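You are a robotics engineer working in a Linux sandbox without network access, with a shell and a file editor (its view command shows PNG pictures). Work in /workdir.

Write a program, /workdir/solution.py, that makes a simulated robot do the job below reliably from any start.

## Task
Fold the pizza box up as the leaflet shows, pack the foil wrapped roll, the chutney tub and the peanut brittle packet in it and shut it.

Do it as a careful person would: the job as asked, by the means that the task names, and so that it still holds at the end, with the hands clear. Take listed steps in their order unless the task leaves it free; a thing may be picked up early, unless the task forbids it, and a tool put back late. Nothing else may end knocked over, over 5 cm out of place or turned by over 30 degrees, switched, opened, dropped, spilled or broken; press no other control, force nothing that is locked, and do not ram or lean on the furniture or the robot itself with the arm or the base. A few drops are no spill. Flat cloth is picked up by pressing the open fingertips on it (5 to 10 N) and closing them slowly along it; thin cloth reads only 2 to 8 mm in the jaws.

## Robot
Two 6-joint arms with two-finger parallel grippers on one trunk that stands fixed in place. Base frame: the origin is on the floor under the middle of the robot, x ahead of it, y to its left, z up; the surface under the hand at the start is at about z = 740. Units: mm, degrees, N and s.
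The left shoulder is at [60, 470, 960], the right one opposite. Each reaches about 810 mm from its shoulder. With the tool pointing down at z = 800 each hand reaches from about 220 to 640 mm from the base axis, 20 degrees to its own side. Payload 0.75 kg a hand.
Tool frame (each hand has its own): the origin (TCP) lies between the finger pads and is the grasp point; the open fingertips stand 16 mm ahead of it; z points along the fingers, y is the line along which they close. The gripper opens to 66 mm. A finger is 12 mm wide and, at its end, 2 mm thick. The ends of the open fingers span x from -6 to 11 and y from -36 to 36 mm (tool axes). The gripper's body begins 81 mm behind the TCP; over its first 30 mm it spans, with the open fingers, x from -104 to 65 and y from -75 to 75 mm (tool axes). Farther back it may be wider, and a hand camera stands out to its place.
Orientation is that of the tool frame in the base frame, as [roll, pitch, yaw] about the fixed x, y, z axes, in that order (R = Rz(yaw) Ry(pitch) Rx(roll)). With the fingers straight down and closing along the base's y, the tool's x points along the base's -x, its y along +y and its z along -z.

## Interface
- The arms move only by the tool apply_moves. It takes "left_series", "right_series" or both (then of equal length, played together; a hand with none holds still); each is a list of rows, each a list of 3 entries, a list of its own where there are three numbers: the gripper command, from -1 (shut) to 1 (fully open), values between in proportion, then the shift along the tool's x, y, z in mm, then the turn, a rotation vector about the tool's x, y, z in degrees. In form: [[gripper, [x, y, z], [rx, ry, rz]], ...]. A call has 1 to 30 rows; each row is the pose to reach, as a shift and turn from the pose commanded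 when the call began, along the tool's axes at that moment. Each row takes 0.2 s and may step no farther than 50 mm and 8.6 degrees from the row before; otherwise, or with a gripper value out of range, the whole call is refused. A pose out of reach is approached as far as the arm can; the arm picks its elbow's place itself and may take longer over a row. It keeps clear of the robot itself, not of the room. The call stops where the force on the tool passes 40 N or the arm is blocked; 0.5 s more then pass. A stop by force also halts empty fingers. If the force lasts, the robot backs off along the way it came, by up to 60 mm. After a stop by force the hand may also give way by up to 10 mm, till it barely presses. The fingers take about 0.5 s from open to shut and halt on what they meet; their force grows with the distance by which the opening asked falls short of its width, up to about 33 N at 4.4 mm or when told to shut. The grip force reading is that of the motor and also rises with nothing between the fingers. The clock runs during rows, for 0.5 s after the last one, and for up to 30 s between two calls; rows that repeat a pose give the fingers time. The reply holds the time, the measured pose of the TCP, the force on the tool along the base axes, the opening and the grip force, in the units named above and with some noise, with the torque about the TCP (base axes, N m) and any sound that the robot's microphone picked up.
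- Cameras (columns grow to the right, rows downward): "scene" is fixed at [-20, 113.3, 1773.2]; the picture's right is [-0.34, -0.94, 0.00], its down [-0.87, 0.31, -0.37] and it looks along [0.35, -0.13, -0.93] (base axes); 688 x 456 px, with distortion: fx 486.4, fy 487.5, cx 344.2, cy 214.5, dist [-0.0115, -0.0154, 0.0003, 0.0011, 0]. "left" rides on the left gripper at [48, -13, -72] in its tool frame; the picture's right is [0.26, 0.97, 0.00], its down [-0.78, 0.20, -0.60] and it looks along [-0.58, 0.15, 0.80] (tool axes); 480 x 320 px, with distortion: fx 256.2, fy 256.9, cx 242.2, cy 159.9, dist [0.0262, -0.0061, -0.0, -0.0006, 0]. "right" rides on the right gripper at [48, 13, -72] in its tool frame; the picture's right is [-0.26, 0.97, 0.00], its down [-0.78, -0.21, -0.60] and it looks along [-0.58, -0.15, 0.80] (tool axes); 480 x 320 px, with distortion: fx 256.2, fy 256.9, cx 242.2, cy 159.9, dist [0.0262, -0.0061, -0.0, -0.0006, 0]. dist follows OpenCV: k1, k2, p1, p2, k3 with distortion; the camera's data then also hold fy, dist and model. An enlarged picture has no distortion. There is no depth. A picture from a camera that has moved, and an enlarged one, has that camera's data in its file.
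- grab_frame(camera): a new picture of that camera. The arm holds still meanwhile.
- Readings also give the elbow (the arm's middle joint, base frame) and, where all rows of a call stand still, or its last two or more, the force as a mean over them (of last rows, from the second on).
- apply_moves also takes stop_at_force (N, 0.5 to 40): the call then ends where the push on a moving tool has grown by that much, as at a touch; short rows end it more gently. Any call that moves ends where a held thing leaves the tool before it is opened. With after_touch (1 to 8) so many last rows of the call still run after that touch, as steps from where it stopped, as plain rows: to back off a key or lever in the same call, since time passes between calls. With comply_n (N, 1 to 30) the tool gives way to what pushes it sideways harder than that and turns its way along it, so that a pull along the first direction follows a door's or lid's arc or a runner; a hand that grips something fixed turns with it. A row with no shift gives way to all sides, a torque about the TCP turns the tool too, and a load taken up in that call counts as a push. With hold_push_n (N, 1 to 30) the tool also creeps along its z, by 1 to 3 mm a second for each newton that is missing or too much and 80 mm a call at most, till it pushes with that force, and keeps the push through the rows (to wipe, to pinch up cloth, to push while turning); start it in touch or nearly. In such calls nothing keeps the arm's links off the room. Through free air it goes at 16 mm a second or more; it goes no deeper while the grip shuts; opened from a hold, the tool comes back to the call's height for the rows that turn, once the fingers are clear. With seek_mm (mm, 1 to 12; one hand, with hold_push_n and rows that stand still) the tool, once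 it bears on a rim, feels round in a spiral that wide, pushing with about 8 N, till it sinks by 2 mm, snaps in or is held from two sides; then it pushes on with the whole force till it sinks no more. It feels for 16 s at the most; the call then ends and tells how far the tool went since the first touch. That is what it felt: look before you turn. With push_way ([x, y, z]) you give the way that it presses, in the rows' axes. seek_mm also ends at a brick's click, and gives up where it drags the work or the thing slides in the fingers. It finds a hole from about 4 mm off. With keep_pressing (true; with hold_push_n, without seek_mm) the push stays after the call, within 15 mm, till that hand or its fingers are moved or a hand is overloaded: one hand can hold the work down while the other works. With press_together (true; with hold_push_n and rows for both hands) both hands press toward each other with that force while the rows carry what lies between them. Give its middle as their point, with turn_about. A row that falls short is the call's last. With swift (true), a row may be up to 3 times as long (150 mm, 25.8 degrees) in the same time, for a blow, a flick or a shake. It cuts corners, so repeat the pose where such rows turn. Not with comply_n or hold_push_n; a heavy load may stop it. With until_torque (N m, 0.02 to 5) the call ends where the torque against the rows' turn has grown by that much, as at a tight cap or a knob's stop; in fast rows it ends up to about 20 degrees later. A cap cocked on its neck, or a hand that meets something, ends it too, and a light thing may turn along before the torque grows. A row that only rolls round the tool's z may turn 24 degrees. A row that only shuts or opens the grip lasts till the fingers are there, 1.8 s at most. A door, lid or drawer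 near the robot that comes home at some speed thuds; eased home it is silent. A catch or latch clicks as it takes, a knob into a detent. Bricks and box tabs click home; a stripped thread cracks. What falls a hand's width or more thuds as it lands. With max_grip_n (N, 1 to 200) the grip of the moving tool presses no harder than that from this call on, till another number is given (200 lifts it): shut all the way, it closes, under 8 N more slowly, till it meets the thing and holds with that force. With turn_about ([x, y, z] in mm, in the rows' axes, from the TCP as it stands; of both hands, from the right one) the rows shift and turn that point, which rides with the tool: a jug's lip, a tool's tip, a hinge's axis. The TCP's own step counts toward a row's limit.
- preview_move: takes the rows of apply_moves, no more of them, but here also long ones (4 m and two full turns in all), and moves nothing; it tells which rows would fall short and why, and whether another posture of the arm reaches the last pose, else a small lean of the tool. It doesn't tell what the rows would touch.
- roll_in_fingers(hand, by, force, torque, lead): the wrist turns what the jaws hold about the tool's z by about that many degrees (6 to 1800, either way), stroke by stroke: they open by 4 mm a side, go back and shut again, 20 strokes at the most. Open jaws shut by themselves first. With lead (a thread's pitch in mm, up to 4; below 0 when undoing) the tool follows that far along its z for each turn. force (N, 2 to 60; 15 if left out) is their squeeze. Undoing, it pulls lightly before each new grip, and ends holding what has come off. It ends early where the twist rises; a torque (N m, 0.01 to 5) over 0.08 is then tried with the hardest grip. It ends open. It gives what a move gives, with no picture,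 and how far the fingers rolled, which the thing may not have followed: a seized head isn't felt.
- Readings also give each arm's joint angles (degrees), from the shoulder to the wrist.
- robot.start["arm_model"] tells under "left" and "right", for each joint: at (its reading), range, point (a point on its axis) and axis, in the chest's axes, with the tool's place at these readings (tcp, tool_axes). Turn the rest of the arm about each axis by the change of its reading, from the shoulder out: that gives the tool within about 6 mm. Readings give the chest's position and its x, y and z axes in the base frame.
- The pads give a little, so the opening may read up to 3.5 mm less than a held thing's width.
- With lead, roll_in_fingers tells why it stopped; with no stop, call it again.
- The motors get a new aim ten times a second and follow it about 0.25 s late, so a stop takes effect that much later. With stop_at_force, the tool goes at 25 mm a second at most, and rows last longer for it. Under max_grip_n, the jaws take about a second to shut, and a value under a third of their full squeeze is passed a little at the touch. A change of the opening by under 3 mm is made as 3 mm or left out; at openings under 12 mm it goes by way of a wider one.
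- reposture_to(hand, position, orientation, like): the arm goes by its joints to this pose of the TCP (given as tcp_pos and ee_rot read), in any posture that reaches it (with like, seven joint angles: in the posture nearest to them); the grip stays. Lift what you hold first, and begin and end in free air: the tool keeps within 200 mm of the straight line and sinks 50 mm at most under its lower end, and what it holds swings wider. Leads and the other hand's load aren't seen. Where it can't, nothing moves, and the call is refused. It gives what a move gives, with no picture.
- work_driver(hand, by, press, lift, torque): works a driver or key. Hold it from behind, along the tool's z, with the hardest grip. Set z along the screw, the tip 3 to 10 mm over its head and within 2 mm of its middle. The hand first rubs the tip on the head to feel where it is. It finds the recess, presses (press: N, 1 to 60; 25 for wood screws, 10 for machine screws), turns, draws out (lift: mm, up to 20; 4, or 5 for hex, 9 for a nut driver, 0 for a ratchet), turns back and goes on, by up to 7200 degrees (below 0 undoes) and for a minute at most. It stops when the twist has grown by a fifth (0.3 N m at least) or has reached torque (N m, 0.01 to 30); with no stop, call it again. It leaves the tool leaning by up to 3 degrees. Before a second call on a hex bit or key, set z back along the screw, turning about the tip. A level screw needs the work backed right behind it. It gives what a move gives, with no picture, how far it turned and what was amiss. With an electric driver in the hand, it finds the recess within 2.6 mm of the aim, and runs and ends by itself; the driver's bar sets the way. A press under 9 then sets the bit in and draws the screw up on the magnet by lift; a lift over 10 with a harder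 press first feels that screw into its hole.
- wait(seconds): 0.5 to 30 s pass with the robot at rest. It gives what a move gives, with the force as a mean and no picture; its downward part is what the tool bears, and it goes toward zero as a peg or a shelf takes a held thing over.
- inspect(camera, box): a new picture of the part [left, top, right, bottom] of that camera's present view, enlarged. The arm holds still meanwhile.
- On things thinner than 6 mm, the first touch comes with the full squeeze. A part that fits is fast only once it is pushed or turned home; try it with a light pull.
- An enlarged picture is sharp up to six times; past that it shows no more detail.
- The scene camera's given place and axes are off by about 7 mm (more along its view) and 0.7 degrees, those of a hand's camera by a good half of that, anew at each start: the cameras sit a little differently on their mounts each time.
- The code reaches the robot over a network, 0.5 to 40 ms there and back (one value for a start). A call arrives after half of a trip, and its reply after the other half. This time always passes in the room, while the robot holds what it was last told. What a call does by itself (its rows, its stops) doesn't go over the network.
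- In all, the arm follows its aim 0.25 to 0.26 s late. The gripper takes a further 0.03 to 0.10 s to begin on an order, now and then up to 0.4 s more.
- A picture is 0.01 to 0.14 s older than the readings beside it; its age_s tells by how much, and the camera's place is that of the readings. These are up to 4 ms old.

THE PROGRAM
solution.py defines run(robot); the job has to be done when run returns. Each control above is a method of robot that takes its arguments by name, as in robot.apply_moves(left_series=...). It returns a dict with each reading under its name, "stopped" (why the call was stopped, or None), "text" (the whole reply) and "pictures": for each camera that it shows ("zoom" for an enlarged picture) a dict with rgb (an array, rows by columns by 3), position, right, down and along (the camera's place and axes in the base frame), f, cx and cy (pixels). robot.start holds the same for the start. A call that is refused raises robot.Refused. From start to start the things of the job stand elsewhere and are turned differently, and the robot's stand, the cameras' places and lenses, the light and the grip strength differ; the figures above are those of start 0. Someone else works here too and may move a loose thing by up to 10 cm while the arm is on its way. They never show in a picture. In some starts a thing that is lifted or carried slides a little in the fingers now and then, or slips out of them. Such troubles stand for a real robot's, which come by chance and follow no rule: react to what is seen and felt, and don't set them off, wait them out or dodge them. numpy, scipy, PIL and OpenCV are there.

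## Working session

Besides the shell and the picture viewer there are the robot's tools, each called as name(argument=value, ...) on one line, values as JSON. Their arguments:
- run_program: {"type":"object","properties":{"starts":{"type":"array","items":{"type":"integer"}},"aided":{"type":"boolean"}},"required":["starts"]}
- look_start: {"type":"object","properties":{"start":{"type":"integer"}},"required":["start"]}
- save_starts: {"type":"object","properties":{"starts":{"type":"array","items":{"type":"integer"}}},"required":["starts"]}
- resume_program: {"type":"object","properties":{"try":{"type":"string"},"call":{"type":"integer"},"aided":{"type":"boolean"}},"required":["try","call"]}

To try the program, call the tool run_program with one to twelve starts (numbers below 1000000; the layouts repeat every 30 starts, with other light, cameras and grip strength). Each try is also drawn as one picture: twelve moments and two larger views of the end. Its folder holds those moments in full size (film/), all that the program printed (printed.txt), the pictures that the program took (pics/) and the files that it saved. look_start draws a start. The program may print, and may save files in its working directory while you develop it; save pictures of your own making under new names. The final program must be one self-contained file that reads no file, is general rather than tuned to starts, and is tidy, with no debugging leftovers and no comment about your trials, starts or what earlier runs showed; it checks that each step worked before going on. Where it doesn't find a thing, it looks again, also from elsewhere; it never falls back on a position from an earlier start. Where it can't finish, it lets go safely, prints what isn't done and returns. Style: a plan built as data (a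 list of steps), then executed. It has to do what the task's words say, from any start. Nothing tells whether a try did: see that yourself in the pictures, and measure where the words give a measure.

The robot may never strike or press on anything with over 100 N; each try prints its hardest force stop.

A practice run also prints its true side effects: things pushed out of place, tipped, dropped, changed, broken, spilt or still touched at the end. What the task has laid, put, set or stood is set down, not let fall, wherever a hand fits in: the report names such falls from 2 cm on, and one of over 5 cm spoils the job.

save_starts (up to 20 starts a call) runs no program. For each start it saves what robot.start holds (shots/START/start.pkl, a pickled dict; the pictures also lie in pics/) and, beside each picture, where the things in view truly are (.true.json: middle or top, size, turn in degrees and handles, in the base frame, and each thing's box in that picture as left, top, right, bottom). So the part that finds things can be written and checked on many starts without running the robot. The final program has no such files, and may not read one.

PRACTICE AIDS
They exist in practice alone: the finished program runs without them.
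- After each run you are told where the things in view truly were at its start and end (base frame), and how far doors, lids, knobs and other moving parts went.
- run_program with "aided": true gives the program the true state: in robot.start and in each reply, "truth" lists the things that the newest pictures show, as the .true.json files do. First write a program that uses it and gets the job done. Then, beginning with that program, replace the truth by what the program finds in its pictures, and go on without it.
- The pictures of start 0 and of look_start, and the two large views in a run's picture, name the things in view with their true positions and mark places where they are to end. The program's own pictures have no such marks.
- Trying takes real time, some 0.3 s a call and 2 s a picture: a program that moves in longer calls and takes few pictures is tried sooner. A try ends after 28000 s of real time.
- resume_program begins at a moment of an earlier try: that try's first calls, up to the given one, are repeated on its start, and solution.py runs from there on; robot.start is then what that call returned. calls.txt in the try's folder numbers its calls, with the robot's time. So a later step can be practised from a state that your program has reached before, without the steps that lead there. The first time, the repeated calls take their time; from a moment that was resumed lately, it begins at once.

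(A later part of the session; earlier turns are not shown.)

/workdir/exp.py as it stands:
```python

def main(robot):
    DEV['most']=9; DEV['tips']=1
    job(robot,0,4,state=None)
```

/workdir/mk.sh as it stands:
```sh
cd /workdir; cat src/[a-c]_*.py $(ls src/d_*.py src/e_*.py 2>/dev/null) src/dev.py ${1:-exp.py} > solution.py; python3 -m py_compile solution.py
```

```bash
cd /workdir; wc -l src/*.py; cat src/e_job.py
```

```text
   233 src/a_geom.py
   455 src/b_vision.py
   290 src/c_motion.py
   419 src/d_fold.py
   135 src/dev.py
   616 src/e_job.py
  2148 total


# ---------------------------------------------------------------- the job

# Where the box may lie for a piece of work, so that the hands reach it and clear the robot's plate: the least, best
# and most x of its middle line at the station worked on, and the same for the y of its floor.
Berth = namedtuple("Berth", "station x y")
BERTHS = {
    "inner": Berth(0, (345, 375, 382), (-88, -77, -62)),
    "near side": Berth(0, (367, 377, 394), (-110, -77, -55)),
    "far side": Berth(-30, (325, 372, 388), (-110, -74, -62)),
    "ears": Berth(0, (352, 366, 380), (-88, -72, -50)),
    "front": Berth(60, (355, 367, 379), (-86, -72, -58)),
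    "near wing": Berth(-245, (366, 375, 387), (50, 61, 78)),
    "far wing": Berth(-245, (325, 368, 388), (42, 56, 75)),
    "flap": Berth(-245, (335, 370, 388), (42, 52, 78)),
    "lid": Berth(-220, (360, 371, 388), (32, 42, 55)),
}
PARKED = 545, 182   # items beyond this x or this y are out of the way
HANDY = 635         # mm from the left shoulder within which an item is easy to take
GENTLE = 5          # N of grip on the food
SPACES = {ROLL: (0, -40, 0), TUB: (36, 24, 0), PACKET: (-35, 24, 90)}      # x, y and turn in the box
SEARCH = (400, 130), (400, 330), (270, 250), (530, 230), (280, 40), (520, 20), (400, -90)
TRAY = {"near side": 89.5, "far side": 89.5, "front": 89.5, "top": 90, "inner": 90,
        "near front ear": 90, "far front ear": 90}
LID_UP = (35, 0), (50, 0), (70, 4), (88, 10)
LID_DOWN = (90, 25, -270), (90, 40, -250), (90, 52, -232), (90, 64, -218)


def footprint(item, where, ends=0.0, sides=0.0):
    length, breadth = item.size[0] / 2 + ends, item.size[1] / 2 + sides
    return apply(where, [(length, breadth, 0), (-length, breadth, 0), (-length, -breadth, 0), (length, -breadth, 0)])


def turned(where, turns):
    return [where @ pose(R=spin(Z, turn)) for turn in turns]


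def alike(item, where):
    """The poses in which an item looks the same."""
    return turned(where, range(0, 360, 30 if item is TUB else 180))


def holds(most_lean):
    """Tool poses, in an item's frame, with the jaws across it; the plainest first."""
    ways = product((0, 15, -15, 30, -30, 40, -40), (0, 12, -12, 20, -20))
    for lean, tilt in sorted(ways, key=lambda way: abs(way[0]) + 2 * abs(way[1])):
        if abs(lean) <= most_lean:
            R = spin(Y, lean) @ spin(X, tilt) @ DOWN
            yield finger(R, vec(0, 0, 13 + abs(tilt) / 3 + abs(lean) / 20) + 7 * R[:, 2])


def clearance(tool, opening, obstacles):
    """The least gap between these points and the wedge that the fingers span."""
    x, y, z = apply(inv(tool), obstacles).T
    back = TIP[2] - z
    gaps = abs(x - TIP[0]) - 5 - 0.36 * back, abs(y) - opening / 2 - 2 - 0.31 * back, -back
    return np.max(gaps, axis=0).min(initial=99)


# How to move an item: the hand, the item's pose, the hold on it, the opening with which the fingers come down, its new
# pose, and whether it is only slid along the table.
Way = namedtuple("Way", "hand where hold opening target sliding")
Held = namedtuple("Held", "hand taken_at width")


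class Worker(Folder):
    """The steps. Each makes one attempt, begins and ends with the hands at rest, and tells whether it worked."""

    def __init__(self, robot):
        super().__init__(robot)
        self.locked, self.held, self.astray, self.last_seen = False, None, set(), {}
        self.outcomes, self.leeway = [], np.zeros(3)

    def angle(self, crease):
        return self.belief.angles[crease]

    def foresee(self, *outcomes):
        """Note what the next stroke may make of the creases, the likeliest first: angles, or angles with spreads."""
        self.outcomes = outcomes

    def look(self, close=None, shift=6):
        """Find the box anew, and tell from the foreseen outcomes the one that has come about.
        close: a hand and the y, in the box, at which its camera is to look too."""
        belief, views = self.belief, []
        belief.loosen(shift, shift / 3)
        if close:
            hand, y = close
            R = belief.box[:3, :3] @ leaning(hand, 10)
            views = [view for view in [self.view_from(hand, apply(belief.box, (0, y, 25)), R, 260)] if view]
            self.rest(hand)
        before = belief.x, belief.P
        for wide in (False, True):
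            scene = self.picture("scene") if wide else self.enlarged(belief.outline(), 15 + shift)
            results = []
            for rank, guess in enumerate(self.outcomes or [{}]):
                belief.x, belief.P = before[0].copy(), before[1].copy()
                for crease, angle in guess.items():
                    belief.expect(crease, *np.r_[angle, 8][:2])
                belief.find_box(scene, range(-45, 46, 3) if wide else range(-shift // 6 * 3, shift // 2 + 1, 3))
                fits = [belief.see_box(view, 10) for view in [scene] + views]
                results.append((np.mean(fits) - 0.01 * rank, fits, belief.x, belief.P))
            _, fits, belief.x, belief.P = max(results, key=lambda result: result[0])
            looked(self, [scene] + views, before, self.outcomes, results)
            if fits[0] > 0.5:
                self.outcomes = []
                return
        raise Trouble("the box is not in sight")

    def find_blank(self):
        self.rest(*HANDS)
        self.overview = self.picture("scene")
        self.belief.put(pose((370, -100, TABLE)))
        if self.belief.find_box(self.overview, range(-180, 180, 3)) < 0.45:
            return False
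        self.leaflet = leaflet_points(self.overview, self.belief.eye(self.overview))
        self.look(shift=12)
        return True

    def calibrate(self, views):
        """Look at the blank with both hands' cameras, which tells the errors of the arms and of all cameras."""
        good = dict.fromkeys(HANDS, 0)
        for hand, y in (("left", 120), ("right", -140)):
            s = SIDE[hand]
            for turn, lean in views:
                R = spin(X, -s * lean) @ spin(Z, -s * turn) @ DOWN
                view = self.view_from(hand, np.maximum(apply(self.belief.box, (0, y, 0)), (330, -400, 0)), R)
                if view:
                    fingers = self.belief.see_fingers(view, self.mounts[hand])
                    before = self.belief.x.copy(), self.belief.P.copy()
                    fit = self.belief.see_box(view, 30)
                    calibrated(self, view, before, fit, fingers)
                    if fit < GOOD_FIT:
                        self.belief.x, self.belief.P = before
                    good[hand] += min(fit, fingers) >= GOOD_FIT
            self.rest(hand)
        self.look()
        self.leaflet = leaflet_points(self.overview, self.belief.eye(self.overview))
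        return min(good.values()) >= 2

    # ------------------------------------------------------------ items

    def survey(self):
        """A fresh picture of the whole table, and the items seen in it."""
        view = self.overview = self.picture("scene")
        found = {item: spot(item, view, self.belief.eye(view)) for item in ITEMS}
        return {item: where for item, where in found.items() if where is not None}

    def glance(self, point):
        """A picture of the table about a point, by the left hand's camera; or None."""
        return self.view_from("left", point, spin(X, -10) @ spin(Z, -30) @ DOWN, 320)

    def search(self, item):
        """Look for an item with the hand's camera: where it was last, where something like it shows, then all over."""
        glimpse = spot(item, self.overview, self.belief.eye(self.overview), roughly=True)
        likely = [where for where in (self.last_seen.get(item), glimpse) if where is not None]
        for i, place in enumerate(likely + [pose((x, y, TABLE)) for x, y in SEARCH]):
            view = self.glance(place[:3, 3])
            where = view and spot(item, view, self.belief.eye(view))
            if view and where is None and i < len(likely):
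                where = spot(item, view, self.belief.eye(view), True, place)
            spotted(self, item, view, place, where)
            if where is not None:
                self.rest("left")
                self.last_seen[item] = where
                return where
        raise Trouble(f"the {item.name} is not in sight")

    def locate(self, item):
        """Where an item is, and where the others are that the scene camera shows."""
        found = self.survey()
        self.last_seen.update(found)
        return found.pop(item) if item in found else self.search(item), found

    def obstacles(self, others):
        """Points along the raised edges of the box and the upper edges of the other items."""
        edges = apply(self.belief.box, placed_edges(panel_poses(self.belief.angles))[0])
        tops = [footprint(item, pose(item.size[2] * Z) @ where) for item, where in others.items()]
        return np.vstack([edges[edges[:, 2] > TABLE + 15]]
                         + [np.linspace(a, b, 24) for top in tops for a, b in zip(top, np.roll(top, 1, 0))])

    def can_take(self, hand, goal, spare=8):
        """Whether a hand gets down to a hold, even if that lies so many mm farther out than was seen."""
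        return self.can(hand, goal, pose(70 * Z - spare * self.homeward(hand, goal)) @ goal)

    def way_to_carry(self, item, where, others, targets, most_lean):
        """The plainest way, with room for the fingers, for the left hand to take an item to one of the targets."""
        obstacles, breadth = self.obstacles(others), item.size[1]
        takes = product(holds(most_lean), (min(JAW, breadth + 22), breadth + 10), alike(item, where))
        for hold, opening, option in sorted(takes, key=lambda t: -min(4, clearance(t[2] @ t[0], t[1], obstacles))):
            if self.can_take("left", option @ hold):
                for target in targets:
                    if (gap(option, target)[1] < 110 and clearance(target @ hold, breadth + 6, obstacles) > 0
                            and self.can("left", *[blend(option, target, t) @ hold for t in (0, 0.5, 1)])):
                        return Way("left", option, hold, opening, target, False)
        return None

    def way_to_pull(self, item, where):
        """A way for either hand to take an item that lies far out by its near end and slide it nearer."""
        end, pull = (item.size[0] - item.size[1]) / 2 * X, pose(80 * unit(vec(300, 250, where[2, 3]) - where[:3, 3]))
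        for spare, skew, hand, hold, option in product((12, 0), (0, 30, -30), HANDS, holds(40), alike(item, where)):
            hold = pose(end, spin(Z, skew)) @ hold
            if self.can_take(hand, option @ hold, spare) and self.can(hand, option @ hold, pull @ option @ hold):
                return Way(hand, option, hold, JAW, pull @ option, True)
        return None

    def look_at(self, item, way):
        """The item's pose as the hand's camera sees it from just above the hold, turned as little as may be."""
        where, held = way.where, (way.where @ way.hold)[:3, :3]
        steep = spin(held[:, 1], 15) @ aim(-Z, held[:, 0])
        for R, distance, roughly in ((held, 200, False), (spin(Z, 15) @ steep, 250, False), (steep, 220, True)):
            view = self.view_from(way.hand, where[:3, 3] + 15 * Z, R, distance)
            seen = view and spot(item, view, self.belief.eye(view), roughly, where)
            spotted(self, item, view, where, seen)
            if seen is not None:
                options = [pose(seen[:3, 3], where[:3, :3])] if item is TUB else alike(item, seen)
                return min(options, key=lambda option: gap(option, where)[1])
        raise Trouble(f"the {item.name} is not where it was")

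    def perch(self, item, where):
        """The pose of an item that may have come to rest on something: where the lines of sight to it cross."""
        views = [self.view_from("left", where[:3, 3] + 30 * Z, spin(Z, turn) @ DOWN, 260) for turn in (-30, -120)]
        self.rest("left")
        lines = []
        for view in filter(None, views + [self.overview]):
            eye = self.belief.eye(view)
            seen = spot(item, view, eye, roughly=True, near=where)
            spotted(self, item, view, where, seen)
            if seen is not None:
                slope = (seen - eye)[:2, 3] / (eye[2, 3] - TABLE - item.level)
                lines.append(np.c_[np.eye(2), slope, seen[:2, 3]])
        if len(lines) < 2:
            return where
        lines = np.vstack(lines)
        x, y, rise = np.linalg.lstsq(lines[:, :3], lines[:, 3], rcond=None)[0]
        note('perch', round(x), round(y), round(rise))
        return pose((x, y, TABLE + rise - 5), where[:3, :3]) if rise > 15 else where

    def route(self, start, way):
        """Poses for an item on its way: low, but over the box's walls where it comes near them."""
        end = pose((start - way.target)[2, 3] * Z) @ way.target
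        stops = [blend(start, end, share) for share in np.linspace(0, 1, 9)]
        near = [self.locked and gap(stop, self.belief.box)[0] < 185 for stop in stops]
        heights = [8 if way.sliding else 68 if any(near[max(0, i - 1):i + 2]) else 32 for i in range(len(stops))]
        return [pose(height * Z) @ stop for height, stop in zip(heights, stops)] + [pose(12 * Z) @ way.target]

    def carry(self, item, way):
        """Take an item and set it down at its target."""
        hand, hold, seen = way.hand, way.hold, self.look_at(item, way)
        if gap(seen, way.where)[0] > 25:
            raise Trouble(f"the {item.name} has been moved")
        self.go(hand, To(pose(60 * Z) @ seen @ hold, way.opening), To(seen @ hold @ pose(-25 * Z)), max_grip_n=GENTLE)
        self.settle(hand)
        self.go(hand, To(seen @ hold), To(), pace=8)
        tips(self, hand, 'lowered')
        if self.miss(hand)[2] > 7:
            raise Trouble(f"a finger has landed on something beside the {item.name}")
        self.settle(hand, 2)
        self.astray.add(item)
        self.go(hand, To(jaw=0), To(), To())
        tips(self, hand, 'took')
        if not item.size[2] - 6 < self.width(hand) < item.size[1] + 5 + 12 * way.sliding:
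            raise Trouble(f"the fingers missed the {item.name}")
        self.held = Held(hand, seen @ hold, self.width(hand))
        self.go(hand, *[To(stop @ hold) for stop in self.route(seen, way)], pace=20, carrying=True)
        self.settle(hand, 2, carrying=True)
        self.set_down(way.target @ hold)
        self.astray.discard(item)
        self.last_seen[item] = pose((*way.target[:2, 3], TABLE), way.target[:3, :3])
        self.rest(hand)

    def set_down(self, goal):
        hand = self.held.hand
        self.go(hand, To(pose(-1 * Z) @ goal), To(), pace=4, carrying=True)
        tips(self, hand, 'down')
        if not self.is_holding():
            raise Trouble("what was carried has slipped from the fingers")
        self.go(hand, To(jaw=self.held.width + 10), To(), To(), To())
< truncated lines 286-297 >
...oom for fingers beside every item; the nearest first."""
        step, found = 4.0, []
        free = np.any([is_table(*view.from_above(self.belief.eye(view), TABLE, step)) for view in views], axis=0)
        free, taken = free.astype(np.uint8), [(footprint(other, place, 0, 14), 0) for other, place in others.items()]
        for corners, is_free in [(footprint(item, where, 16, 16), 1)] + taken:
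            cv2.fillConvexPoly(free, cells(corners, step).round().astype(np.int32), is_free)
        for room, turn in product((30, 18), range(0, 90 if item is TUB else 180, 45)):
            lying = pose(R=spin(Z, turn))
            corners = footprint(item, lying, room if item is TUB else 10, room)[:, 1::-1] / step + 25
            stencil = cv2.fillConvexPoly(np.zeros((51, 51), np.uint8), corners.round().astype(np.int32), 1)
            points = places(cv2.erode(free, stencil, borderValue=0), step)
            aside = np.any(points + footprint(item, lying).min(0)[:2] - 6 > PARKED, axis=1)
            points = points[aside & (points[:, 0] > 270) & (self.from_shoulder(points) < HANDY - 15)]
            if len(points):
                costs = np.linalg.norm(points - where[:2, 3], axis=1) + 10 * (30 - room)
                costs += 500 * (self.from_shoulder(points) > 550)
                found.append((costs.min(), *points[costs.argmin()], turn))
        return [place for _, x, y, turn in sorted(found)
                for place in turned(pose((x, y, TABLE)), range(turn, turn + 360, 90 if item is TUB else 180))]

    def park(self, item, where, others):
        """Put an item aside. One that lies too far out is pulled nearer; if the scene camera shows no room for it,
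        the hand's camera looks for more."""
        def way_aside(*views):
            targets = self.parking_places(item, where, others, [self.overview, *filter(None, views)])
            return self.way_to_carry(item, where, others, targets, 40)

        way = way_aside()
        if not way and self.from_shoulder(where[:3, 3]) > HANDY:
            way = self.way_to_pull(item, where)
        way = way or way_aside(*[self.glance(vec(x, y, TABLE)) for x, y in SEARCH[1:4]])
        if not way:
            raise Trouble(f"there is no way to put the {item.name} aside")
        self.carry(item, way)

    def clear_away(self, item):
        """See to it that an item lies outside the working place and within easy reach."""
        for last in (False, True):
            where, others = self.locate(item)
            aside = np.any(footprint(item, where).min(0)[:2] + 6 * last > PARKED)
            if aside and self.from_shoulder(where[:3, 3]) < HANDY:
                return True
            if not last:
                self.park(item, where, others)
        return False

    def is_packed(self, item, where):
        inside = apply(inv(self.belief.box), footprint(item, where, *[-8 * (item is TUB)] * 2))
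        return np.all(inside[:, :2] > (-72, -78)) and np.all(inside[:, :2] < (72, 75))

    def pack(self, item):
        """Put an item in its space. One that is perched on something, or lies awkwardly, is first put aside."""
        self.place_box("lid")
        where, others = self.locate(item)
        if item in self.astray:
            where = self.perch(item, where)
        x, y, turn = SPACES[item]
        spaces = turned(self.belief.box @ pose((x, y, CARD)), (turn, turn + 180))
        way = where[2, 3] < TABLE + 1 and self.way_to_carry(item, where, others, spaces, 15)
        if not way:
            self.park(item, where, others)
            return False
        self.carry(item, way)
        self.look()
        if not self.is_packed(item, self.search(item)):
            self.astray.add(item)
        return item not in self.astray

    # ------------------------------------------------------------ the box

    def place_box(self, work):
        """Bring the box to where the hands have room for the work: between the robot's plate and the leaflet."""
        station, across, along = BERTHS[work]
        (least, x, most), (low, y, high) = np.array([across, along]) + self.leeway[:2, None]
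        if work.startswith("far"):
            most = min(most, self.leaflet_foot(y + FOLDS[work].station - 110, y + FOLDS[work].station + 30) - 160)
        target = pose((min(x, most - 7), y, TABLE))
        for _ in range(5):
            B, turn = self.belief.box, abs(np.degrees(self.belief.x[Belief.BOX][5]))
            if least <= apply(B, station * Y)[0] <= most and low <= B[1, 3] <= high and turn < 5:
                return True
            if self.locked:
                self.slide_by_front("left", target)
            else:
                self.drag("right", blend(B, target, min(1, 45 / max(1, turn))))
            self.rest(*HANDS)
            self.look(shift=30)
        raise Trouble("the box does not slide into place")

    def move_on(self):
        """Slide the box to where the left hand reaches its lid."""
        return all(self.clear_away(item) for item in ITEMS) and self.place_box("near wing")

    def start_edge(self, name):
        edge = EDGES[name]
        for pinch in edge.pinches:
            if self.angle(name) >= edge.enough:
                break
            self.place_box(name)
            self.foresee({name: (self.angle(name) + 8, 10)})
            self.lift_edge(name, pinch)
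            self.look((edge.hand, self.crease_y(name)))
        return self.angle(name) >= edge.enough

    def crease_y(self, name):
        return PANELS[name][1][1] * 1.08 or EDGES[name].station

    def fold_up(self, name):
        if not self.start_edge(name):
            return False
        fold = FOLDS[name]
        self.place_box(name)
        self.pin("left", *fold.pin)
        self.look(shift=3)
        self.foresee(*[{name: angle} for angle in (fold.rest, self.angle(name), 35, 60)])
        self.press_over("right", name)
        self.rest("right")
        self.unpin("left")
        self.rest("left")
        self.look(("right", self.crease_y(name)))
        return self.angle(name) > fold.rest - 7

    def fold_ears(self, end):
        hand, (spot, lean) = ("left", ((0, -28), 20)) if end == "front" else ("right", ((0, 45), 45))
        ears = {s: f"{SIDES[s]} {end} ear" for s in SIDES}
        self.place_box("ears")
        self.pin(OTHER[hand], spot, lean)
        self.look(shift=3)
        sides = {name + " side": (self.angle(name + " side"), 3) for name in SIDES.values()}
        self.foresee(*[{ears[1]: (far, 4), ears[-1]: (near, 4), **sides}
                       for far, near in product((85, 5, 45), repeat=2)])
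        for s, ear in ears.items():
            if self.angle(ear) < 70:
                self.fold_ear(hand, s)
        self.rest(hand)
        self.unpin(OTHER[hand])
        self.rest(OTHER[hand])
        self.look((hand, SIDE[hand] * 105))
        return min(self.angle(ear) for ear in ears.values()) > 70

    def bend_front(self):
        """Give the creases of the front wall and its inner wall a lasting bend."""
        self.place_box("front")
        if self.angle("front") < 5:
            self.pin("right", (0, -28), 20)
            self.look(shift=3)
            inner = self.angle("inner")
            self.foresee(dict(front=20, inner=max(inner, 20)), dict(front=(1, 2), inner=inner),
                         dict(front=35, inner=inner))
            self.loosen_front("left")
            self.rest("left")
            self.unpin("right")
            self.rest("right")
            self.look()
        if self.angle("front") >= 5 and self.angle("inner") < 70:
            self.foresee(*[dict(front=8, top=(2, 2), inner=inner) for inner in (83, 55, self.angle("inner"))])
            self.pin("right", (0, 102), 45, 0)
            self.curl_inner("left")
            self.rest("left")
            self.unpin("right")
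            self.rest("right")
            self.look(("left", 150))
        return self.angle("front") >= 5 and self.angle("inner") >= 70

    def front_up(self):
        self.place_box("front")
        self.pin("right", (0, -28), 20)
        self.look(shift=3)
        self.foresee(dict(front=49), dict(front=self.angle("front")), dict(front=28))
        self.raise_front("left")
        self.look(("left", 120), 3)
        self.unpin("right")
        self.rest("right")
        return self.angle("front") > 38

    def lock_front(self):
        if self.angle("front") < 85:
            self.heard = ""
        if not self.has_clicked():
            self.place_box("front")
            self.look(shift=3)
            self.foresee({name: (angle, 0.5) for name, angle in TRAY.items()}, dict(front=55, top=40, inner=90),
                         dict(front=50, top=(5, 4), inner=85))
            self.hold_sides("right")
            self.roll_front("left")
            self.unpin("right")
            self.press_rim("right")
            self.rest("right")
            self.go("left", To(jaw=30), To(push=FREE), To(), self.raised("left", 0, 0, 70))
        self.look(("left", 100))
        self.locked = self.has_clicked() and self.angle("front") > 85
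        return self.locked

    def back_up(self):
        self.place_box("lid")
        self.pin("left", (0, 10), 20)
        self.look(shift=3)
        if self.angle("back") < 12:
            self.foresee(dict(back=18, lid=(-1, 2)), dict(back=(0, 1), lid=(0, 1)))
            self.lift_lid("right")
            self.rest("right")
            self.look(shift=3)
        if self.angle("back") >= 12:
            self.foresee(dict(back=42, lid=(0, 4)), dict(back=self.angle("back")))
            self.push_lid("right", LID_UP)
            self.dwell()
            self.go("right", *[self.on_lid("right", back, 2) for back in (70, 50, 38)], pace=14)
            self.go("right", self.on_lid("right", 38, 2, -350), self.raised("right", 0, -90, 90))
            self.rest("right")
        self.unpin("left")
        self.rest("left")
        self.look(shift=3)
        return self.angle("back") > 30

    def shut(self):
        self.place_box("lid")
        self.hold_rim("left")
        self.look(shift=3)
        ajar = dict(back=53, lid=57, flap=self.angle("flap")), {name: self.angle(name) for name in ("back", "lid")}
        self.foresee(dict(back=(90, 1), lid=(62, 4)), *ajar)
        self.push_lid("right", LID_UP + LID_DOWN)
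        self.go("left", To(push=FREE), self.raised("left", 0, 0, 5), pace=8)
        self.go("left", self.raised("left", 0, 70, 10), self.raised("left", 0, 180, 140))
        self.look(shift=4)
        self.foresee(dict(back=(88, 2), lid=(92, 3), flap=(88, 1)), *ajar, dict(back=85, lid=75, flap=(90, 3)))
        self.tuck_flap()
        self.rest(*HANDS)
        self.dwell(5)
        self.look(("left", 40))
        return self.is_shut()

    def is_shut(self):
        return self.angle("back") > 83 and self.angle("back") + self.angle("lid") > 176

    def seat_tabs(self):
        """The front wall's tabs ease up in their slots as the box is handled; press them home."""
        seated = self.seat_rim("left")
        self.rest("left")
        self.look(shift=3)
        return seated

    def finish(self):
        if not self.is_shut() and not self.shut():
            return False
        self.foresee(*[dict(back=(back, 2), lid=(lid, 3)) for back, lid in ((88, 92), (85, 75), (53, 57))])
        return self.seat_tabs() and self.is_shut()

    def put_back(self):
        hand, taken_at, _ = self.held
        self.go(hand, self.raised(hand, 0, 0, taken_at[2, 3] + 68 - self.goal(hand)[2, 3]),
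                To(pose(68 * Z) @ taken_at), To(pose(10 * Z) @ taken_at), pace=16)
        self.set_down(taken_at)

    def withdraw(self):
        """After trouble: put back what is held, let go of the card and clear the hands."""
        try:
            if self.held and self.is_holding():
                self.put_back()
        finally:
            self.held = None
            for hand in HANDS[::-1]:
                if self.goal(hand)[2, 3] < TABLE + 150:
                    opened = To(jaw=min(JAW, self.width(hand) + 12), push=FREE)
                    self.go(hand, opened, To(), self.drawn_back(hand, 70), pace=14)
                self.rest(hand)


Step = namedtuple("Step", "what do arguments tries")
PLAN = [
    Step("find the blank", Worker.find_blank, (), 3),
    Step("check the arms against the cameras", Worker.calibrate, ([(60, 0), (90, 25), (0, 10)],), 3),
    *[Step(f"put the {item.name} out of the way", Worker.clear_away, (item,), 7) for item in ITEMS],
    Step("slide the blank into place", Worker.place_box, ("inner",), 6),
    Step("check the arms at the working place", Worker.calibrate, ([(90, 35), (140, 10), (0, 25)],), 3),
    Step("loosen the inner wall", Worker.start_edge, ("inner",), 3),
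    Step("fold the near side up", Worker.fold_up, ("near side",), 4),
    Step("fold the far side up", Worker.fold_up, ("far side",), 4),
    Step("turn the back ears in", Worker.fold_ears, ("back",), 3),
    Step("turn the front ears in", Worker.fold_ears, ("front",), 3),
    Step("bend the creases of the front wall", Worker.bend_front, (), 4),
    Step("fold the front wall up", Worker.front_up, (), 3),
    Step("fold the inner wall down into its slots", Worker.lock_front, (), 4),
    Step("slide the box on", Worker.move_on, (), 5),
    Step("press the tabs home", Worker.seat_tabs, (), 3),
    Step("fold the near wing in", Worker.fold_up, ("near wing",), 4),
    Step("fold the far wing in", Worker.fold_up, ("far wing",), 4),
    Step("fold the flap in", Worker.fold_up, ("flap",), 4),
    Step("press the tabs home again", Worker.seat_tabs, (), 3),
    Step("fold the back wall up", Worker.back_up, (), 3),
    *[Step(f"pack the {item.name}", Worker.pack, (item,), 6) for item in ITEMS],
    Step("shut the lid", Worker.shut, (), 4),
    Step("press the shut box's tabs home", Worker.finish, (), 3),
]


def attempt(worker, step):
    """Make a step's attempts; gives None if one worked, else what went wrong last."""
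    worker.leeway, mishaps = np.zeros(3), (Trouble, worker.robot.Refused)
    for _ in range(step.tries):
        begin(worker, step)
        try:
            if step.do(worker, *step.arguments):
                return None
            trouble = "it did not come out right"
        except mishaps as error:
            trouble = str(error)
            troubled(worker, error)
            if isinstance(error, OutOfReach):
                worker.leeway += 10 * error.remedy
            try:
                worker.withdraw()
                worker.look(shift=30)
            except mishaps as error:
                trouble += f"; then {error}"
                troubled(worker, error)
    return trouble


def run(robot):
    worker = Worker(robot)
    for i, step in enumerate(PLAN):
        trouble = attempt(worker, step)
        if trouble:
            print(f"Could not {step.what}: {trouble}.")
            print("Not done:", "; ".join(left.what for left in PLAN[i:]))
            return
    print("The box is folded, packed and shut.")
```

```bash
cd /workdir; cat x.sh final.sh sl.sh; cat src/dev.py; sed -n 280,300p src/e_job.py
```

```text
# usage: x.sh first last [state] [most] [tips]
cd /workdir; S=None; [ -n "$3" ] && [ "$3" != "-" ] && S="'$3'"
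printf "\ndef main(robot):\n    DEV['most']=${4:-1}; DEV['tips']=${5:-1}\n    job(robot,$1,$2,state=$S)\n" > exp.py; sh mk.sh
# builds the stripped, final solution.py
cd /workdir; cat src/[a-e]_*.py | grep -vE "^\s*(tips|watch|looked|calibrated|spotted|begin|troubled|note)\(" > solution.py; python3 -m py_compile solution.py; python3 -m pyflakes solution.py 2>/dev/null; wc -l solution.py
cd /workdir; for d in $(ls -d runs/* | tail -${1:-1}); do echo $d; grep -E "^== [0-9]+\.[2-9]|TROUBLE|FAILED|DONE|enough|END|Error|File|CLEAR.* -?[0-9] at" $d/log.txt | cut -c1-170; done

# ---- dev helpers
import pickle, os
np.set_printoptions(precision=1,suppress=True,linewidth=200)
TN={'right side':'near side','left side':'far side','front wall':'front','wall top':'top','inner wall':'inner','back wall':'back','lid':'lid','right front ear':'near front ear','left front ear':'far front ear','right back ear':'near back ear','left back ear':'far back ear','left lid wing':'far wing','right lid wing':'near wing','lid flap':'flap'}
def short(n): return ''.join(w[0] for w in n.split()) if ' ' in n else n
def truth(r):
    t=r.get('truth'); t=t['things'] if isinstance(t,dict) else t
    return {o['name']:o for o in t or []}
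LASTA={}; DEV={}
def tru(r):
    T=truth(r); s=''
    if 'pizza box' in T: b=T['pizza box']; s=f"{I(b['centre'])} {(b['yaw'])%360-180:.0f} t{b['tilt']} "
    if s==LASTA.get('box'): s=''
    else: LASTA['box']=s
    for k,v in TN.items():
        if 'pizza box '+k in T and abs(T['pizza box '+k]['now']-LASTA.get(v,0))>1.5: LASTA[v]=T['pizza box '+k]['now']; s+=f"{short(v)}={LASTA[v]:.0f} "
    return s
def LOG(*a):
    with open('log.txt','a') as f: print(*a,file=f)
class Rec:
    def __init__(s,robot): s.robot=robot; s.start=robot.start; s.Refused=robot.Refused; s.calls=[]; s.n=0; s.time=0; s.seen={}
    def __getattr__(s,name):
        def f(**kw):
            r=getattr(s.robot,name)(**kw); s.n+=1; s.time=r.get('time_s') or s.time
            if r.get('truth'): s.seen=truth(r)
            s.calls.append((name,kw,{k:v for k,v in r.items() if k!='pictures'}))
            if r.get('stopped'): LOG('STOP',s.n,r['stopped'][:110])
            extra=[l for l in r['text'].split('\n') if not l.startswith(('left_','right_','chest','time_s','taken','left joints','right joints')) and 'times; it has' not in l and not l.startswith('stop')]
            if extra: LOG('TEXT',s.n,extra)
            return r
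        return f
def est(b):
    x=b.belief.x[Belief.BOX]; return f"est {x[:3]} {np.degrees(x[5]):.1f} "+' '.join(f"{short(k)}={v:.0f}" for k,v in b.belief.angles.items() if abs(v)>1)
def overlay(belief,view,k=1):
    im=cv2.resize(view.rgb[...,::-1],None,fx=k,fy=k,interpolation=cv2.INTER_CUBIC); M=inv(belief.eye(view))@belief.box
    for (n,v),T in zip(PANELS.items(),panel_poses(belief.angles).values()):
        for poly in [v[3]]+(SLOTS if n=='floor' else []):
            poly=np.array(poly); P=np.vstack([np.linspace(a,b,12) for a,b in zip(poly,np.roll(poly,-1,0))])
            Q=apply(M@T,np.c_[P,np.full(len(P),CARD)]); ok=(Q[:,2]>10)&(np.linalg.norm(Q[:,:2],axis=1)<1.5*Q[:,2]); uv=(view.pixels(Q)+.5)*k-.5
            for i in range(0,len(P)-1):
                if ok[i] and ok[i+1]: cv2.line(im,tuple((uv[i]*16).astype(int).tolist()),tuple((uv[i+1]*16).astype(int).tolist()),(0,255,0),1,cv2.LINE_AA,4)
    return im
def pack_(o):
    if type(o).__name__ in KL: return ('@',type(o).__name__,pack_({k:v for k,v in o.__dict__.items() if k not in('robot','smooth','tones','tint','outline')}))
    if isinstance(o,set): return {i.name for i in o}
    if isinstance(o,dict): return {getattr(k,'name',k):pack_(v) for k,v in o.items() if k!='pictures'}
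    return o
def unpack_(o):
    if isinstance(o,tuple) and len(o)==3 and isinstance(o[0],str) and o[0]=='@': c=globals()[o[1]]; x=c.__new__(c); x.__dict__.update(unpack_(o[2])); return review(x) if o[1]=='View' else x
    if isinstance(o,dict): return {k:unpack_(v) for k,v in o.items()}
    return o
KL=('Body','Folder','Worker','Packer','Arm','Chain','Belief','View')
def save(b,name):
    pickle.dump((pack_(b),b.robot.n),open(name+'.pkl','wb')); LOG('saved',name,'at call',b.robot.n)
def load(robot,path,cls=None):
    d,n=pickle.load(open('/workdir/runs/'+path+'.pkl','rb')); b=unpack_(d); b.robot=robot; robot.n=n
    if cls: b.__class__=cls
    b.outcomes=[]; b.last_seen={i:v for i in ITEMS for k,v in getattr(b,'last_seen',{}).items() if k==i.name}; b.astray={i for i in ITEMS if i.name in DEV.get('astray',getattr(b,'astray',set()))}; b.leeway=np.zeros(3)
    if not hasattr(b,'rests'): b.rests=dict(ASIDE)
    for a in b.arms.values(): a.rough=getattr(a,'rough',False)
    return b
def review(v):
    pic=dict(rgb=v.rgb,f=v.f,fy=v.K[1,1],cx=v.K[0,2],cy=v.K[1,2],dist=v.dist,right=v.given[:3,0],down=v.given[:3,1],along=v.given[:3,2],position=v.given[:3,3])
    w=View(v.camera,pic); w.q,w.width=v.q,v.width; return w
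class Enough(Exception): pass
def run(robot):
    r=Rec(robot); import time; t=time.time()
    try: main(r)
    except Enough: LOG('enough')
    except Exception:
        import traceback; LOG('\n'.join(l for l in traceback.format_exc().split('\n') if l.startswith('  File') or not l.startswith(' ')))
    LOG('END sim',r.time,'real %.0f cpu %.0f'%(time.time()-t,time.process_time()))
    pickle.dump(r.calls,open('calls.pkl','wb'))
def job(robot,first=0,last=99,state=None):
    w=load(robot,state,Worker) if state else Worker(robot)
    for i,step in enumerate(PLAN):
        if first<=i<=last:
            t=attempt(w,step)
            if t: LOG('FAILED',step.what,t); print('FAILED',step.what); return w
    LOG('DONE call',robot.n); pickle.dump((pack_(w),robot.n),open(f's{last+1}.pkl','wb')); return w
def begin(b,step):
    i=PLAN.index(step); n=DEV.setdefault('try',{}); n[i]=n.get(i,0)+1
    LOG(f'== {i}.{n[i]} {step.what} (call {b.robot.n}, {b.robot.time:.0f}s)'); pickle.dump((pack_(b),b.robot.n),open(f's{i}'+(f'_{n[i]}' if n[i]>1 else '')+'.pkl','wb'))
    if n[i]>DEV.get('most',9): raise Enough
def note(*a): LOG(*a)
def troubled(b,e): LOG('TROUBLE',b.robot.n,str(e)[:150])
def verr(b):
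    T=b.robot.seen; bel=b.belief; x=bel.x[bel.BOX]; s=f'{I(x[:2])},{np.degrees(x[5]):.0f}'
    if 'pizza box' in T: o=T['pizza box']; s+=f" e{I(x[:2]-o['centre'][:2])},{np.degrees(x[5])-(o['yaw']%360-180):.0f}"
    for k,v in TN.items():
        t=T.get('pizza box '+k,{}).get('now'); a=bel.angles[v]; old=DEV.get('a'+v,(0,0))
        if abs(a-old[0])>2 or t is not None and abs(t-old[1])>2: DEV['a'+v]=(a,old[1] if t is None else t); s+=f" {short(v)}={a:.0f}"+('' if t is None else f'/{t:.0f}')
    return s
def dump(b,name,**k):
    if DEV.get('dump',1): pickle.dump(pack_(dict(k,chains=b.chains,truth=b.robot.seen,after=(b.belief.x,b.belief.P))),open(f'{name}{b.robot.n}.pkl','wb'))
def looked(b,views,before,guesses,results):
    LOG(b.robot.n,'look',' '.join('/'.join('%.0f'%(100*f) for f in r[1]) for r in results),verr(b)); dump(b,'look',views=dict(enumerate(views)),before=before,guesses=guesses)
def calibrated(b,view,before,fit,fingers):
    bel=b.belief; h=view.camera; rel=lambda: apply(inv(bel.box)@b.tool(h),TIP); p=rel(); x=bel.x; bel.x=before[0]; d=p-rel(); bel.x=x
    LOG(b.robot.n,'cal',h[0],'%.2f'%fit,'f%.2f'%fingers,I(p),'d',d); dump(b,'cal',views={0:view},before=before)
def spotted(b,item,view,where,seen):
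    if view is None: return LOG('no view')
    o=b.robot.seen.get(item.name); yaw=lambda P: np.degrees(np.arctan2(P[1,0],P[0,0]))
    LOG(b.robot.n,'spot',item.name[0],I(where[:2,3]),None if seen is None else f'd{I((seen-where)[:2,3])},{(yaw(seen)-yaw(where)+90)%180-90:.0f}',o and f"true {I(o['centre'])}"); DEV['ns']=DEV.get('ns',0)+1; dump(b,f'spot{DEV["ns"]}_',views={0:view},where=where)
def I(v): return ','.join(str(int(round(x))) for x in v)
def tips(b,h,tag=''):
    if not DEV.get('tips',1): return
    B=inv(b.belief.box); T=B@b.tool(h); w=b.width(h)
    LOG(b.robot.n,tag,h[0],I(apply(T,TIP+w/2*Y)),I(apply(T,TIP-w/2*Y)),'e',I(apply(T,TIP)-apply(B@b.goal(h),TIP)),'w',w,b.reply[h+'_grip_force'],'|',tru(b.reply))
def _boxpts(x0,x1,y0,y1,z0,z1,st=9):
    g=[np.linspace(a,b,max(2,int(abs(b-a)/st)+1)) for a,b in((x0,x1),(y0,y1),(z0,z1))]
    P=np.array(np.meshgrid(*g)).reshape(3,-1).T
    return P[(np.isin(P[:,0],(x0,x1)))|(np.isin(P[:,1],(y0,y1)))|(np.isin(P[:,2],(z0,z1)))]
_HB=np.vstack([_boxpts(-20,20,-78,78,-100,-72),_boxpts(20,60,-25,25,-92,-66),_boxpts(-104,-40,-22,22,-150,-100),_boxpts(-35,35,-35,35,-200,-100)])
def hand_pts(T,w):
    F=[]
    for z in np.arange(16,-73,-8):
        hx=np.interp(z,(-45,16),(27,5)); t=np.interp(z,(-45,16),(21,2.5))
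        F+=[(x+2.5*(z>0),s*(w/2+y),z) for s in(1,-1) for x in(-hx,0,hx) for y in(0,t)]
    return apply(T,np.vstack([F,_HB]))
def arm_pts(b,h,q,w):
    T,pts,_=b.chains[h].forward(q); C=b.belief.correction(h,q)
    return hand_pts(C@T,w),np.linspace(pts[2],pts[4],14)
def clear_(b,st):
    (a,fa),(c,fc)=[arm_pts(b,h,*st[h]) for h in HANDS]; ta=cKDTree(a)
    return min(ta.query(c)[0].min(),ta.query(fc)[0].min()-30,cKDTree(c).query(fa)[0].min()-30)
def watch(b,plans):
    if not DEV.get('watch',1): return
    n=max(map(len,plans.values())); worst=(99,0)
    for i in sorted(set(range(0,n,2))|{n-1}):
        st={h:(a.wanted,a.jaw) for h,a in b.arms.items()}
        st.update({h:p[min(i,len(p)-1)][:2] for h,p in plans.items()})
        if np.linalg.norm(b.chains['left'].forward(st['left'][0])[0][:3,3]-b.chains['right'].forward(st['right'][0])[0][:3,3])<330: worst=min(worst,(clear_(b,st),i))
    if worst[0]<DEV.get('clear',9): LOG('   CLEAR',b.robot.n+1,'%.0f at %d/%d'%(*worst,n))
        self.go(hand, self.drawn_back(hand, 25), pace=10)
        self.go(hand, self.raised(hand, 0, 0, 50))

    def is_holding(self):
        return self.width(self.held.hand) > self.held.width - 8

    def from_shoulder(self, points):
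        return np.linalg.norm(points[..., :2] - self.chains["left"].points[1][:2], axis=-1)

    def parking_places(self, item, where, others, views):
        """Free places beside the working place, with room for fingers beside every item; the nearest first."""
        step, found = 4.0, []
        free = np.any([is_table(*view.from_above(self.belief.eye(view), TABLE, step)) for view in views], axis=0)
        free, taken = free.astype(np.uint8), [(footprint(other, place, 0, 14), 0) for other, place in others.items()]
        for corners, is_free in [(footprint(item, where, 16, 16), 1)] + taken:
            cv2.fillConvexPoly(free, cells(corners, step).round().astype(np.int32), is_free)
        for room, turn in product((30, 18), range(0, 90 if item is TUB else 180, 45)):
            lying = pose(R=spin(Z, turn))
            corners = footprint(item, lying, room if item is TUB else 10, room)[:, 1::-1] / step + 25
            stencil = cv2.fillConvexPoly(np.zeros((51, 51), np.uint8), corners.round().astype(np.int32), 1)
            points = places(cv2.erode(free, stencil, borderValue=0), step)
```

```bash
cd /workdir; cat src/c_motion.py; cat tmp/ends.py tmp/seq.py
```

```text
# ---------------------------------------------------------------- the robot

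# A waypoint: tool pose, jaw opening, push of the fingertips (N); None keeps what was.
To = namedtuple("To", "pose jaw push by_joints", defaults=(None, None, None, False))
FREE = np.zeros(3)
ASIDE = {"left": pose((270, 500, 1000), DOWN), "right": pose((270, -560, 1000), DOWN)}
WORKING_PLACE = np.array(list(product(range(260, 501, 60), range(-380, 381, 76), (TABLE, TABLE + 50))))
SIDE = {"left": 1, "right": -1}
OTHER = {"left": "right", "right": "left"}
HULL = np.array([(x, y, z) for xs, ys, zs in (((-20, 20), (-78, 78), (-72, -100)), ((58,), (-25, 25), (-68, -92)),
                                              ((-104,), (-22, 22), (-100, -150)))
                 for x in xs for y in ys for z in zs], float)      # corners of the gripper's body


def finger(R, point, width=0.0, which=0):
    """Tool pose that puts the inner end of one fingertip (which: +1, -1; 0 for the middle) at a point."""
    return pose(point - R @ (TIP + which * width / 2 * Y), R)


class Arm:
    """What one arm has been told."""

    def __init__(self, chain, q):
        self.chain, self.jaw = chain, JAW
        self.restart(q)
        self.halted(q)

    def restart(self, q):
        """Go on from where the arm stands."""
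        self.wanted, self.push, self.way, self.trim = q, FREE, np.zeros(6), np.zeros(6)
        self.aim = q - self.chain.lag(q, FREE)[0]

    def halted(self, q):
        """After a stop the robot commands what holds the arm where it is; that is known only roughly."""
        self.sent, self.rough = self.chain.forward(q - self.chain.lag(q, FREE)[0])[0], True

    def command(self, q, push):
        """The pose to ask for so that the joints come to q in spite of load and friction."""
        give, friction = self.chain.lag(q, push)
        self.way = np.clip(self.way + (q - give - self.aim) / 0.15, -1, 1)
        self.wanted, self.push, self.aim = q, push, q - give
        return self.chain.forward(self.aim + friction * self.way + self.trim)[0]


class Body:
    """The robot, driven in true coordinates."""

    def __init__(self, robot):
        self.robot, self.reply = robot, robot.start
        chest = np.array(robot.start["chest position"], float)
        self.chains = {h: Chain(robot.start["arm_model"][h], chest) for h in HANDS}
        self.arms = {h: Arm(self.chains[h], self.q(h)) for h in HANDS}
        self.mounts = {h: inv(View(h, robot.start["pictures"][h]).given) @ self.read(h) for h in HANDS}
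        for hand in HANDS:
            self.confirm(hand)
        self.belief = Belief(self.chains)
        self.overview = View("scene", robot.start["pictures"]["scene"])
        self.leaflet, self.heard = np.zeros((0, 2)), ""
        self.rests = {h: self.resting_pose(h) for h in HANDS}

    def q(self, hand):
        return np.array(self.reply[hand + "_joint angles"], float)[Chain.USED]

    def read(self, hand):
        R = Rotation.from_euler("xyz", self.reply[hand + "_ee_rot"], degrees=True).as_matrix()
        return pose(self.reply[hand + "_tcp_pos"], R)

    def tool(self, hand):
        return self.belief.correction(hand, self.q(hand)) @ self.read(hand)

    def goal(self, hand):
        q = self.arms[hand].wanted
        return self.belief.correction(hand, q) @ self.chains[hand].forward(q)[0]

    def miss(self, hand):
        """How far the fingertips stand from where they are to be."""
        return apply(self.tool(hand), TIP) - apply(self.goal(hand), TIP)

    def width(self, hand):
        return self.reply[hand + "_grip_width"]

    def posture(self, hand, goal):
        """Joint readings for a goal in the elbow-up posture, or None."""
        q = self.belief.joints_for(hand, goal, self.chains[hand].natural(goal))
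        if q is not None:
            q[5] = (q[5] + 180) % 360 - 180
        return q

    def leaflet_foot(self, low, high):
        """The least x that the leaflet takes up between these y."""
        x, y = self.leaflet.T
        return x[(y > low) & (y < high)].min(initial=1000.0)

    def roomy(self, goal):
        """Whether the gripper's body is clear of the table, the robot's plate and shoulders and the leaning leaflet."""
        return all(z > TABLE + 28 and (x > 188 or z > 842) and np.hypot(x - 60, abs(y) - 470) > 140
                   and x < self.leaflet_foot(y - 30, y + 30) + (z - TABLE) / 2 - 10 for x, y, z in apply(goal, HULL))

    def can(self, hand, *goals):
        """Whether the hand can go through these poses."""
        if not all(map(self.roomy, goals)):
            return False
        q = self.posture(hand, goals[0])
        for goal in goals[1:]:
            if self.chains[hand].margin(q) > 4:
                q = self.belief.joints_for(hand, goal, q)
        return self.chains[hand].margin(q) > 4

    def rows(self, hand, path, pace):
        """Waypoints cut into steps of (joint readings, opening, push)."""
        arm, rows = self.arms[hand], []
        here, q, jaw, push = self.goal(hand), arm.wanted, arm.jaw, arm.push
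        for to in path:
            goal, new_jaw, new_push = (old if new is None else new for old, new in zip((here, jaw, push), to))
            far, turn = gap(here, goal)
            far = max(far, np.linalg.norm(new_push - push))
            if to.by_joints:
                arm.trim = np.zeros(6)
                end = self.posture(hand, goal)
                n = 1 if end is None else int(max(far / pace, np.abs(end - q).max() / 5, turn / 5)) + 1
                steps = [end] if end is None else list(np.linspace(q, end, n + 1)[1:])
            else:
                n, steps = int(max(far / pace, turn / min(6, pace / 2))) + 1, []
                for i in range(n):
                    steps.append(q if q is None else self.belief.joints_for(hand, blend(here, goal, (i + 1) / n), q))
                    q = steps[-1]
            if min(map(arm.chain.margin, steps)) < 0:
                raise OutOfReach(f"the {hand} hand cannot reach {goal[:3, 3].round()}", self.homeward(hand, goal))
            shares = np.arange(1, n + 1) / n
            rows += [(step, jaw + (new_jaw - jaw) * t, push + (new_push - push) * t) for step, t in zip(steps, shares)]
            here, q, jaw, push = goal, steps[-1], new_jaw, new_push
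        return rows

    def move(self, paths, pace=30.0, carrying=False, **options):
        """Run the hands' waypoints together. Unless a thing is being carried, card that slips from between the
        fingers is no reason to stop."""
        for h, path in paths.items():
            if path[0].by_joints and self.arms[h].rough:
                self.confirm(h)
        plans = {h: self.rows(h, path, pace) for h, path in paths.items()}
        watch(self, plans)
        still = {h: (arm.sent, arm.jaw) for h, arm in self.arms.items()}
        rows = []
        for i in range(max(map(len, plans.values()))):
            steps = {h: plan[min(i, len(plan) - 1)] for h, plan in plans.items()}
            rows.append({**still, **{h: (self.arms[h].command(q, push), jaw) for h, (q, jaw, push) in steps.items()}})
        hands, slips = list(plans), 0
        while rows:
            rows = self.in_small_steps(rows)
            done = self.send(hands, rows[:30], options)
            stopped = self.reply["stopped"]
            if stopped:
                hands, slips = HANDS, slips + 1
                for h, arm in self.arms.items():
                    arm.halted(self.q(h))
                if carrying or slips > 8 or "left the tool" not in stopped:
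                    for h, arm in self.arms.items():
                        arm.restart(self.q(h))
                    if "out of reach" in stopped:
                        raise OutOfReach(stopped.split(";")[0], X if "robot's body" in stopped else FREE)
                    raise Trouble(stopped.split(";")[0])
            rows = rows[done:]

    def confirm(self, hand):
        """In free air, make the robot's commanded pose exactly the one on record."""
        arm = self.arms[hand]
        turn = Rotation.from_matrix(arm.sent[:3, :3]).as_euler("xyz", degrees=True)
        self.reply = self.robot.reposture_to(hand=hand, position=arm.sent[:3, 3].tolist(), orientation=turn.tolist(),
                                             like=self.reply[hand + "_joint angles"])
        arm.rough = False

    def in_small_steps(self, rows):
        last, steps = {h: arm.sent for h, arm in self.arms.items()}, []
        for row in rows:
            n = int(max(np.max(np.divide(gap(last[h], row[h][0]), (48, 8.3))) for h in HANDS)) + 1
            steps += [{h: (blend(last[h], row[h][0], (k + 1) / n), row[h][1]) for h in HANDS} for k in range(n)]
            last = {h: row[h][0] for h in HANDS}
        return steps

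    def send(self, hands, rows, options):
        """One call of rows; gives how many of them were run."""
        series = {}
        for h in hands:
            arm, series[h + "_series"] = self.arms[h], []
            back = inv(arm.sent)
            for row in rows:
                arm.sent, arm.jaw = row[h]
                step = back @ arm.sent
                grip = float(np.clip(2 * arm.jaw / JAW - 1, -1, 1))
                series[h + "_series"].append([grip, step[:3, 3].tolist(), np.degrees(rotvec(step[:3, :3])).tolist()])
        self.reply = self.robot.apply_moves(**series, **options)
        self.listen()
        short = re.search(r"\w+ hand out of reach.*", self.reply["text"])
        if short and not self.reply["stopped"]:
            self.reply["stopped"] = short[0]
        if not self.reply["stopped"]:
            return len(rows)
        row = re.search(r"row (\d+)", self.reply["stopped"])
        return int(row[1]) - 1 if row else len(rows) - 1

    def go(self, hand, *path, **options):
        self.move({hand: path}, **options)

    def listen(self):
        self.heard += " ".join(re.findall(r"heard:.*", self.reply["text"]))

    def dwell(self, seconds=6.0):
        self.reply = self.robot.wait(seconds=seconds)
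        self.listen()

    def homeward(self, hand, goal):
        return unit((self.chains[hand].points[1] - goal[:3, 3]) * (1, 1, 0))

    def drawn_in(self, hand, goal):
        """A pose shifted toward the shoulder as far as it takes to reach it."""
        options = (pose(shift * self.homeward(hand, goal)) @ goal for shift in range(0, 100, 5))
        return next((T for T in options if self.chains[hand].margin(self.posture(hand, T)) > 1), goal)

    def above(self, hand, goal):
        return self.drawn_in(hand, pose(max(0, TABLE + 160 - goal[2, 3]) * Z) @ goal)

    def reach(self, hand, to, grip=10):
        """Come down to a waypoint from above, with the grip limited to so many N from now on."""
        self.go(hand, To(self.above(hand, to.pose), to.jaw, FREE, True), pace=45, max_grip_n=grip)
        self.go(hand, to)

    def hidden_by(self, hand, goal):
        """The share of the working place that an arm hides from the scene camera."""
        eye, (tool, joints, _) = self.overview.given[:3, 3], self.chains[hand].forward(self.posture(hand, goal))
        links, girths = np.linspace(joints[[1, 2, 4]], [joints[2], joints[4], tool[:3, 3]], 12), (40, 55, 85)
        return np.mean([np.any(np.linalg.norm(np.cross(links - eye, unit(point - eye)), axis=2) < girths)
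                        for point in WORKING_PLACE])

    def resting_pose(self, hand):
        """A pose beside the working place, swung out or raised if the arm would be in the scene camera's way."""
        options = []
        for swing, rise in product(range(0, 76, 15), (0, 100)):
            goal = hinge(self.chains[hand].points[1], SIDE[hand] * Z, swing) @ pose(rise * Z) @ ASIDE[hand]
            options.append((self.hidden_by(hand, goal) + (swing + rise) / 1500, goal))
        return min(options, key=lambda option: option[0])[1]

    def rest(self, *hands):
        """Take the hands up and out of the scene camera's view of the table."""
        paths = {}
        for hand in hands:
            here = self.goal(hand)
            if gap(here, self.rests[hand])[0] > 30:
                up = self.above(hand, pose(max(0, TABLE + 150 - here[2, 3]) * SIDE[hand] * Y / 2) @ here)
                paths[hand] = To(up, None, FREE), To(self.rests[hand], JAW, FREE, True)
        if paths:
            self.move(paths, pace=45)

    def view_from(self, hand, target, R, nearest=200):
        """A picture of a point by a hand's camera, with about these tool axes, from as near as may be; or None."""
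        back = np.cross(target - self.chains[hand].points[1], Z)
        for lean, distance in product((0, 12, -12, 24, -24, 36), range(nearest, 400, 30)):
            axes = spin(back, lean) @ R
            goal = pose(target - axes @ (vec(48, 0, -72) + distance * vec(-0.42, 0, 0.91)), axes)
            if goal[2, 3] > TABLE + 95 and self.can(hand, goal):
                try:
                    self.reach(hand, To(goal, JAW))
                except OutOfReach:
                    pass        # the view from where the hand has got to serves as well
                return self.picture(hand)
        return None

    def settle(self, hand, within=1.2, **options):
        """Work against friction until the hand stands at its goal."""
        arm = self.arms[hand]
        for _ in range(3):
            if np.linalg.norm(self.miss(hand)) < within:
                break
            miss = np.clip(arm.wanted - self.q(hand), -1.5, 1.5)
            arm.trim = np.clip(arm.trim + 0.8 * miss, -0.8, 0.8)
            arm.way = np.where(np.abs(miss) > 0.15, np.sign(miss), arm.way)
            self.go(hand, To(), **options)

    def picture(self, camera):
        view = View(camera, self.robot.grab_frame(camera=camera)["pictures"][camera])
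        if camera != "scene":
            view.q, view.width = self.q(camera), self.width(camera)
        return view

    def enlarged(self, points, margin=10):
        """An enlarged scene picture that holds these points."""
        uv = self.overview.pixels(apply(inv(self.belief.eye(self.overview)), points))
        size = self.overview.rgb.shape[1::-1]
        box = np.r_[np.clip(uv.min(0) - margin, 0, np.subtract(size, 40)), np.clip(uv.max(0) + margin, 40, size)]
        return View("scene", self.robot.inspect(camera="scene", box=[int(b) for b in box])["pictures"]["zoom"])
import sys,glob,cv2,numpy as np,os
run=sys.argv[1]; P=[];Q=[]
for d in sorted(glob.glob(f'runs/{run}_start*')):
    L=sorted(glob.glob(d+'/pics/*_left.png'),key=lambda f:int(os.path.basename(f).split('_')[0]))
    for out,f in((P,L[-2]),(Q,L[-1])):
        im=cv2.resize(cv2.imread(f),(390,260)); cv2.putText(im,d.split('start')[1],(4,20),0,.7,(255,255,255),2); out.append(im)
for name,A in(('packed',P),('shut',Q)):
    while len(A)%4: A.append(np.zeros_like(A[0]))
    cv2.imwrite(f'tmp/{name}.png',np.vstack([np.hstack(A[i:i+4]) for i in range(0,len(A),4)]))
import sys,glob,os,re
for d in sorted(glob.glob(f'runs/{sys.argv[1]}_start*')):
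    L=sorted((int(os.path.basename(f).split('_')[0]),os.path.basename(f).split('_')[1][0].upper()) for f in glob.glob(d+'/pics/*.png'))
    s=''.join(k for n,k in L if n>0)
    print(d.split('start')[1],s)
```

```bash
cd /workdir; sh x.sh 0 26 - 9 1
```

```text
(no output)
```

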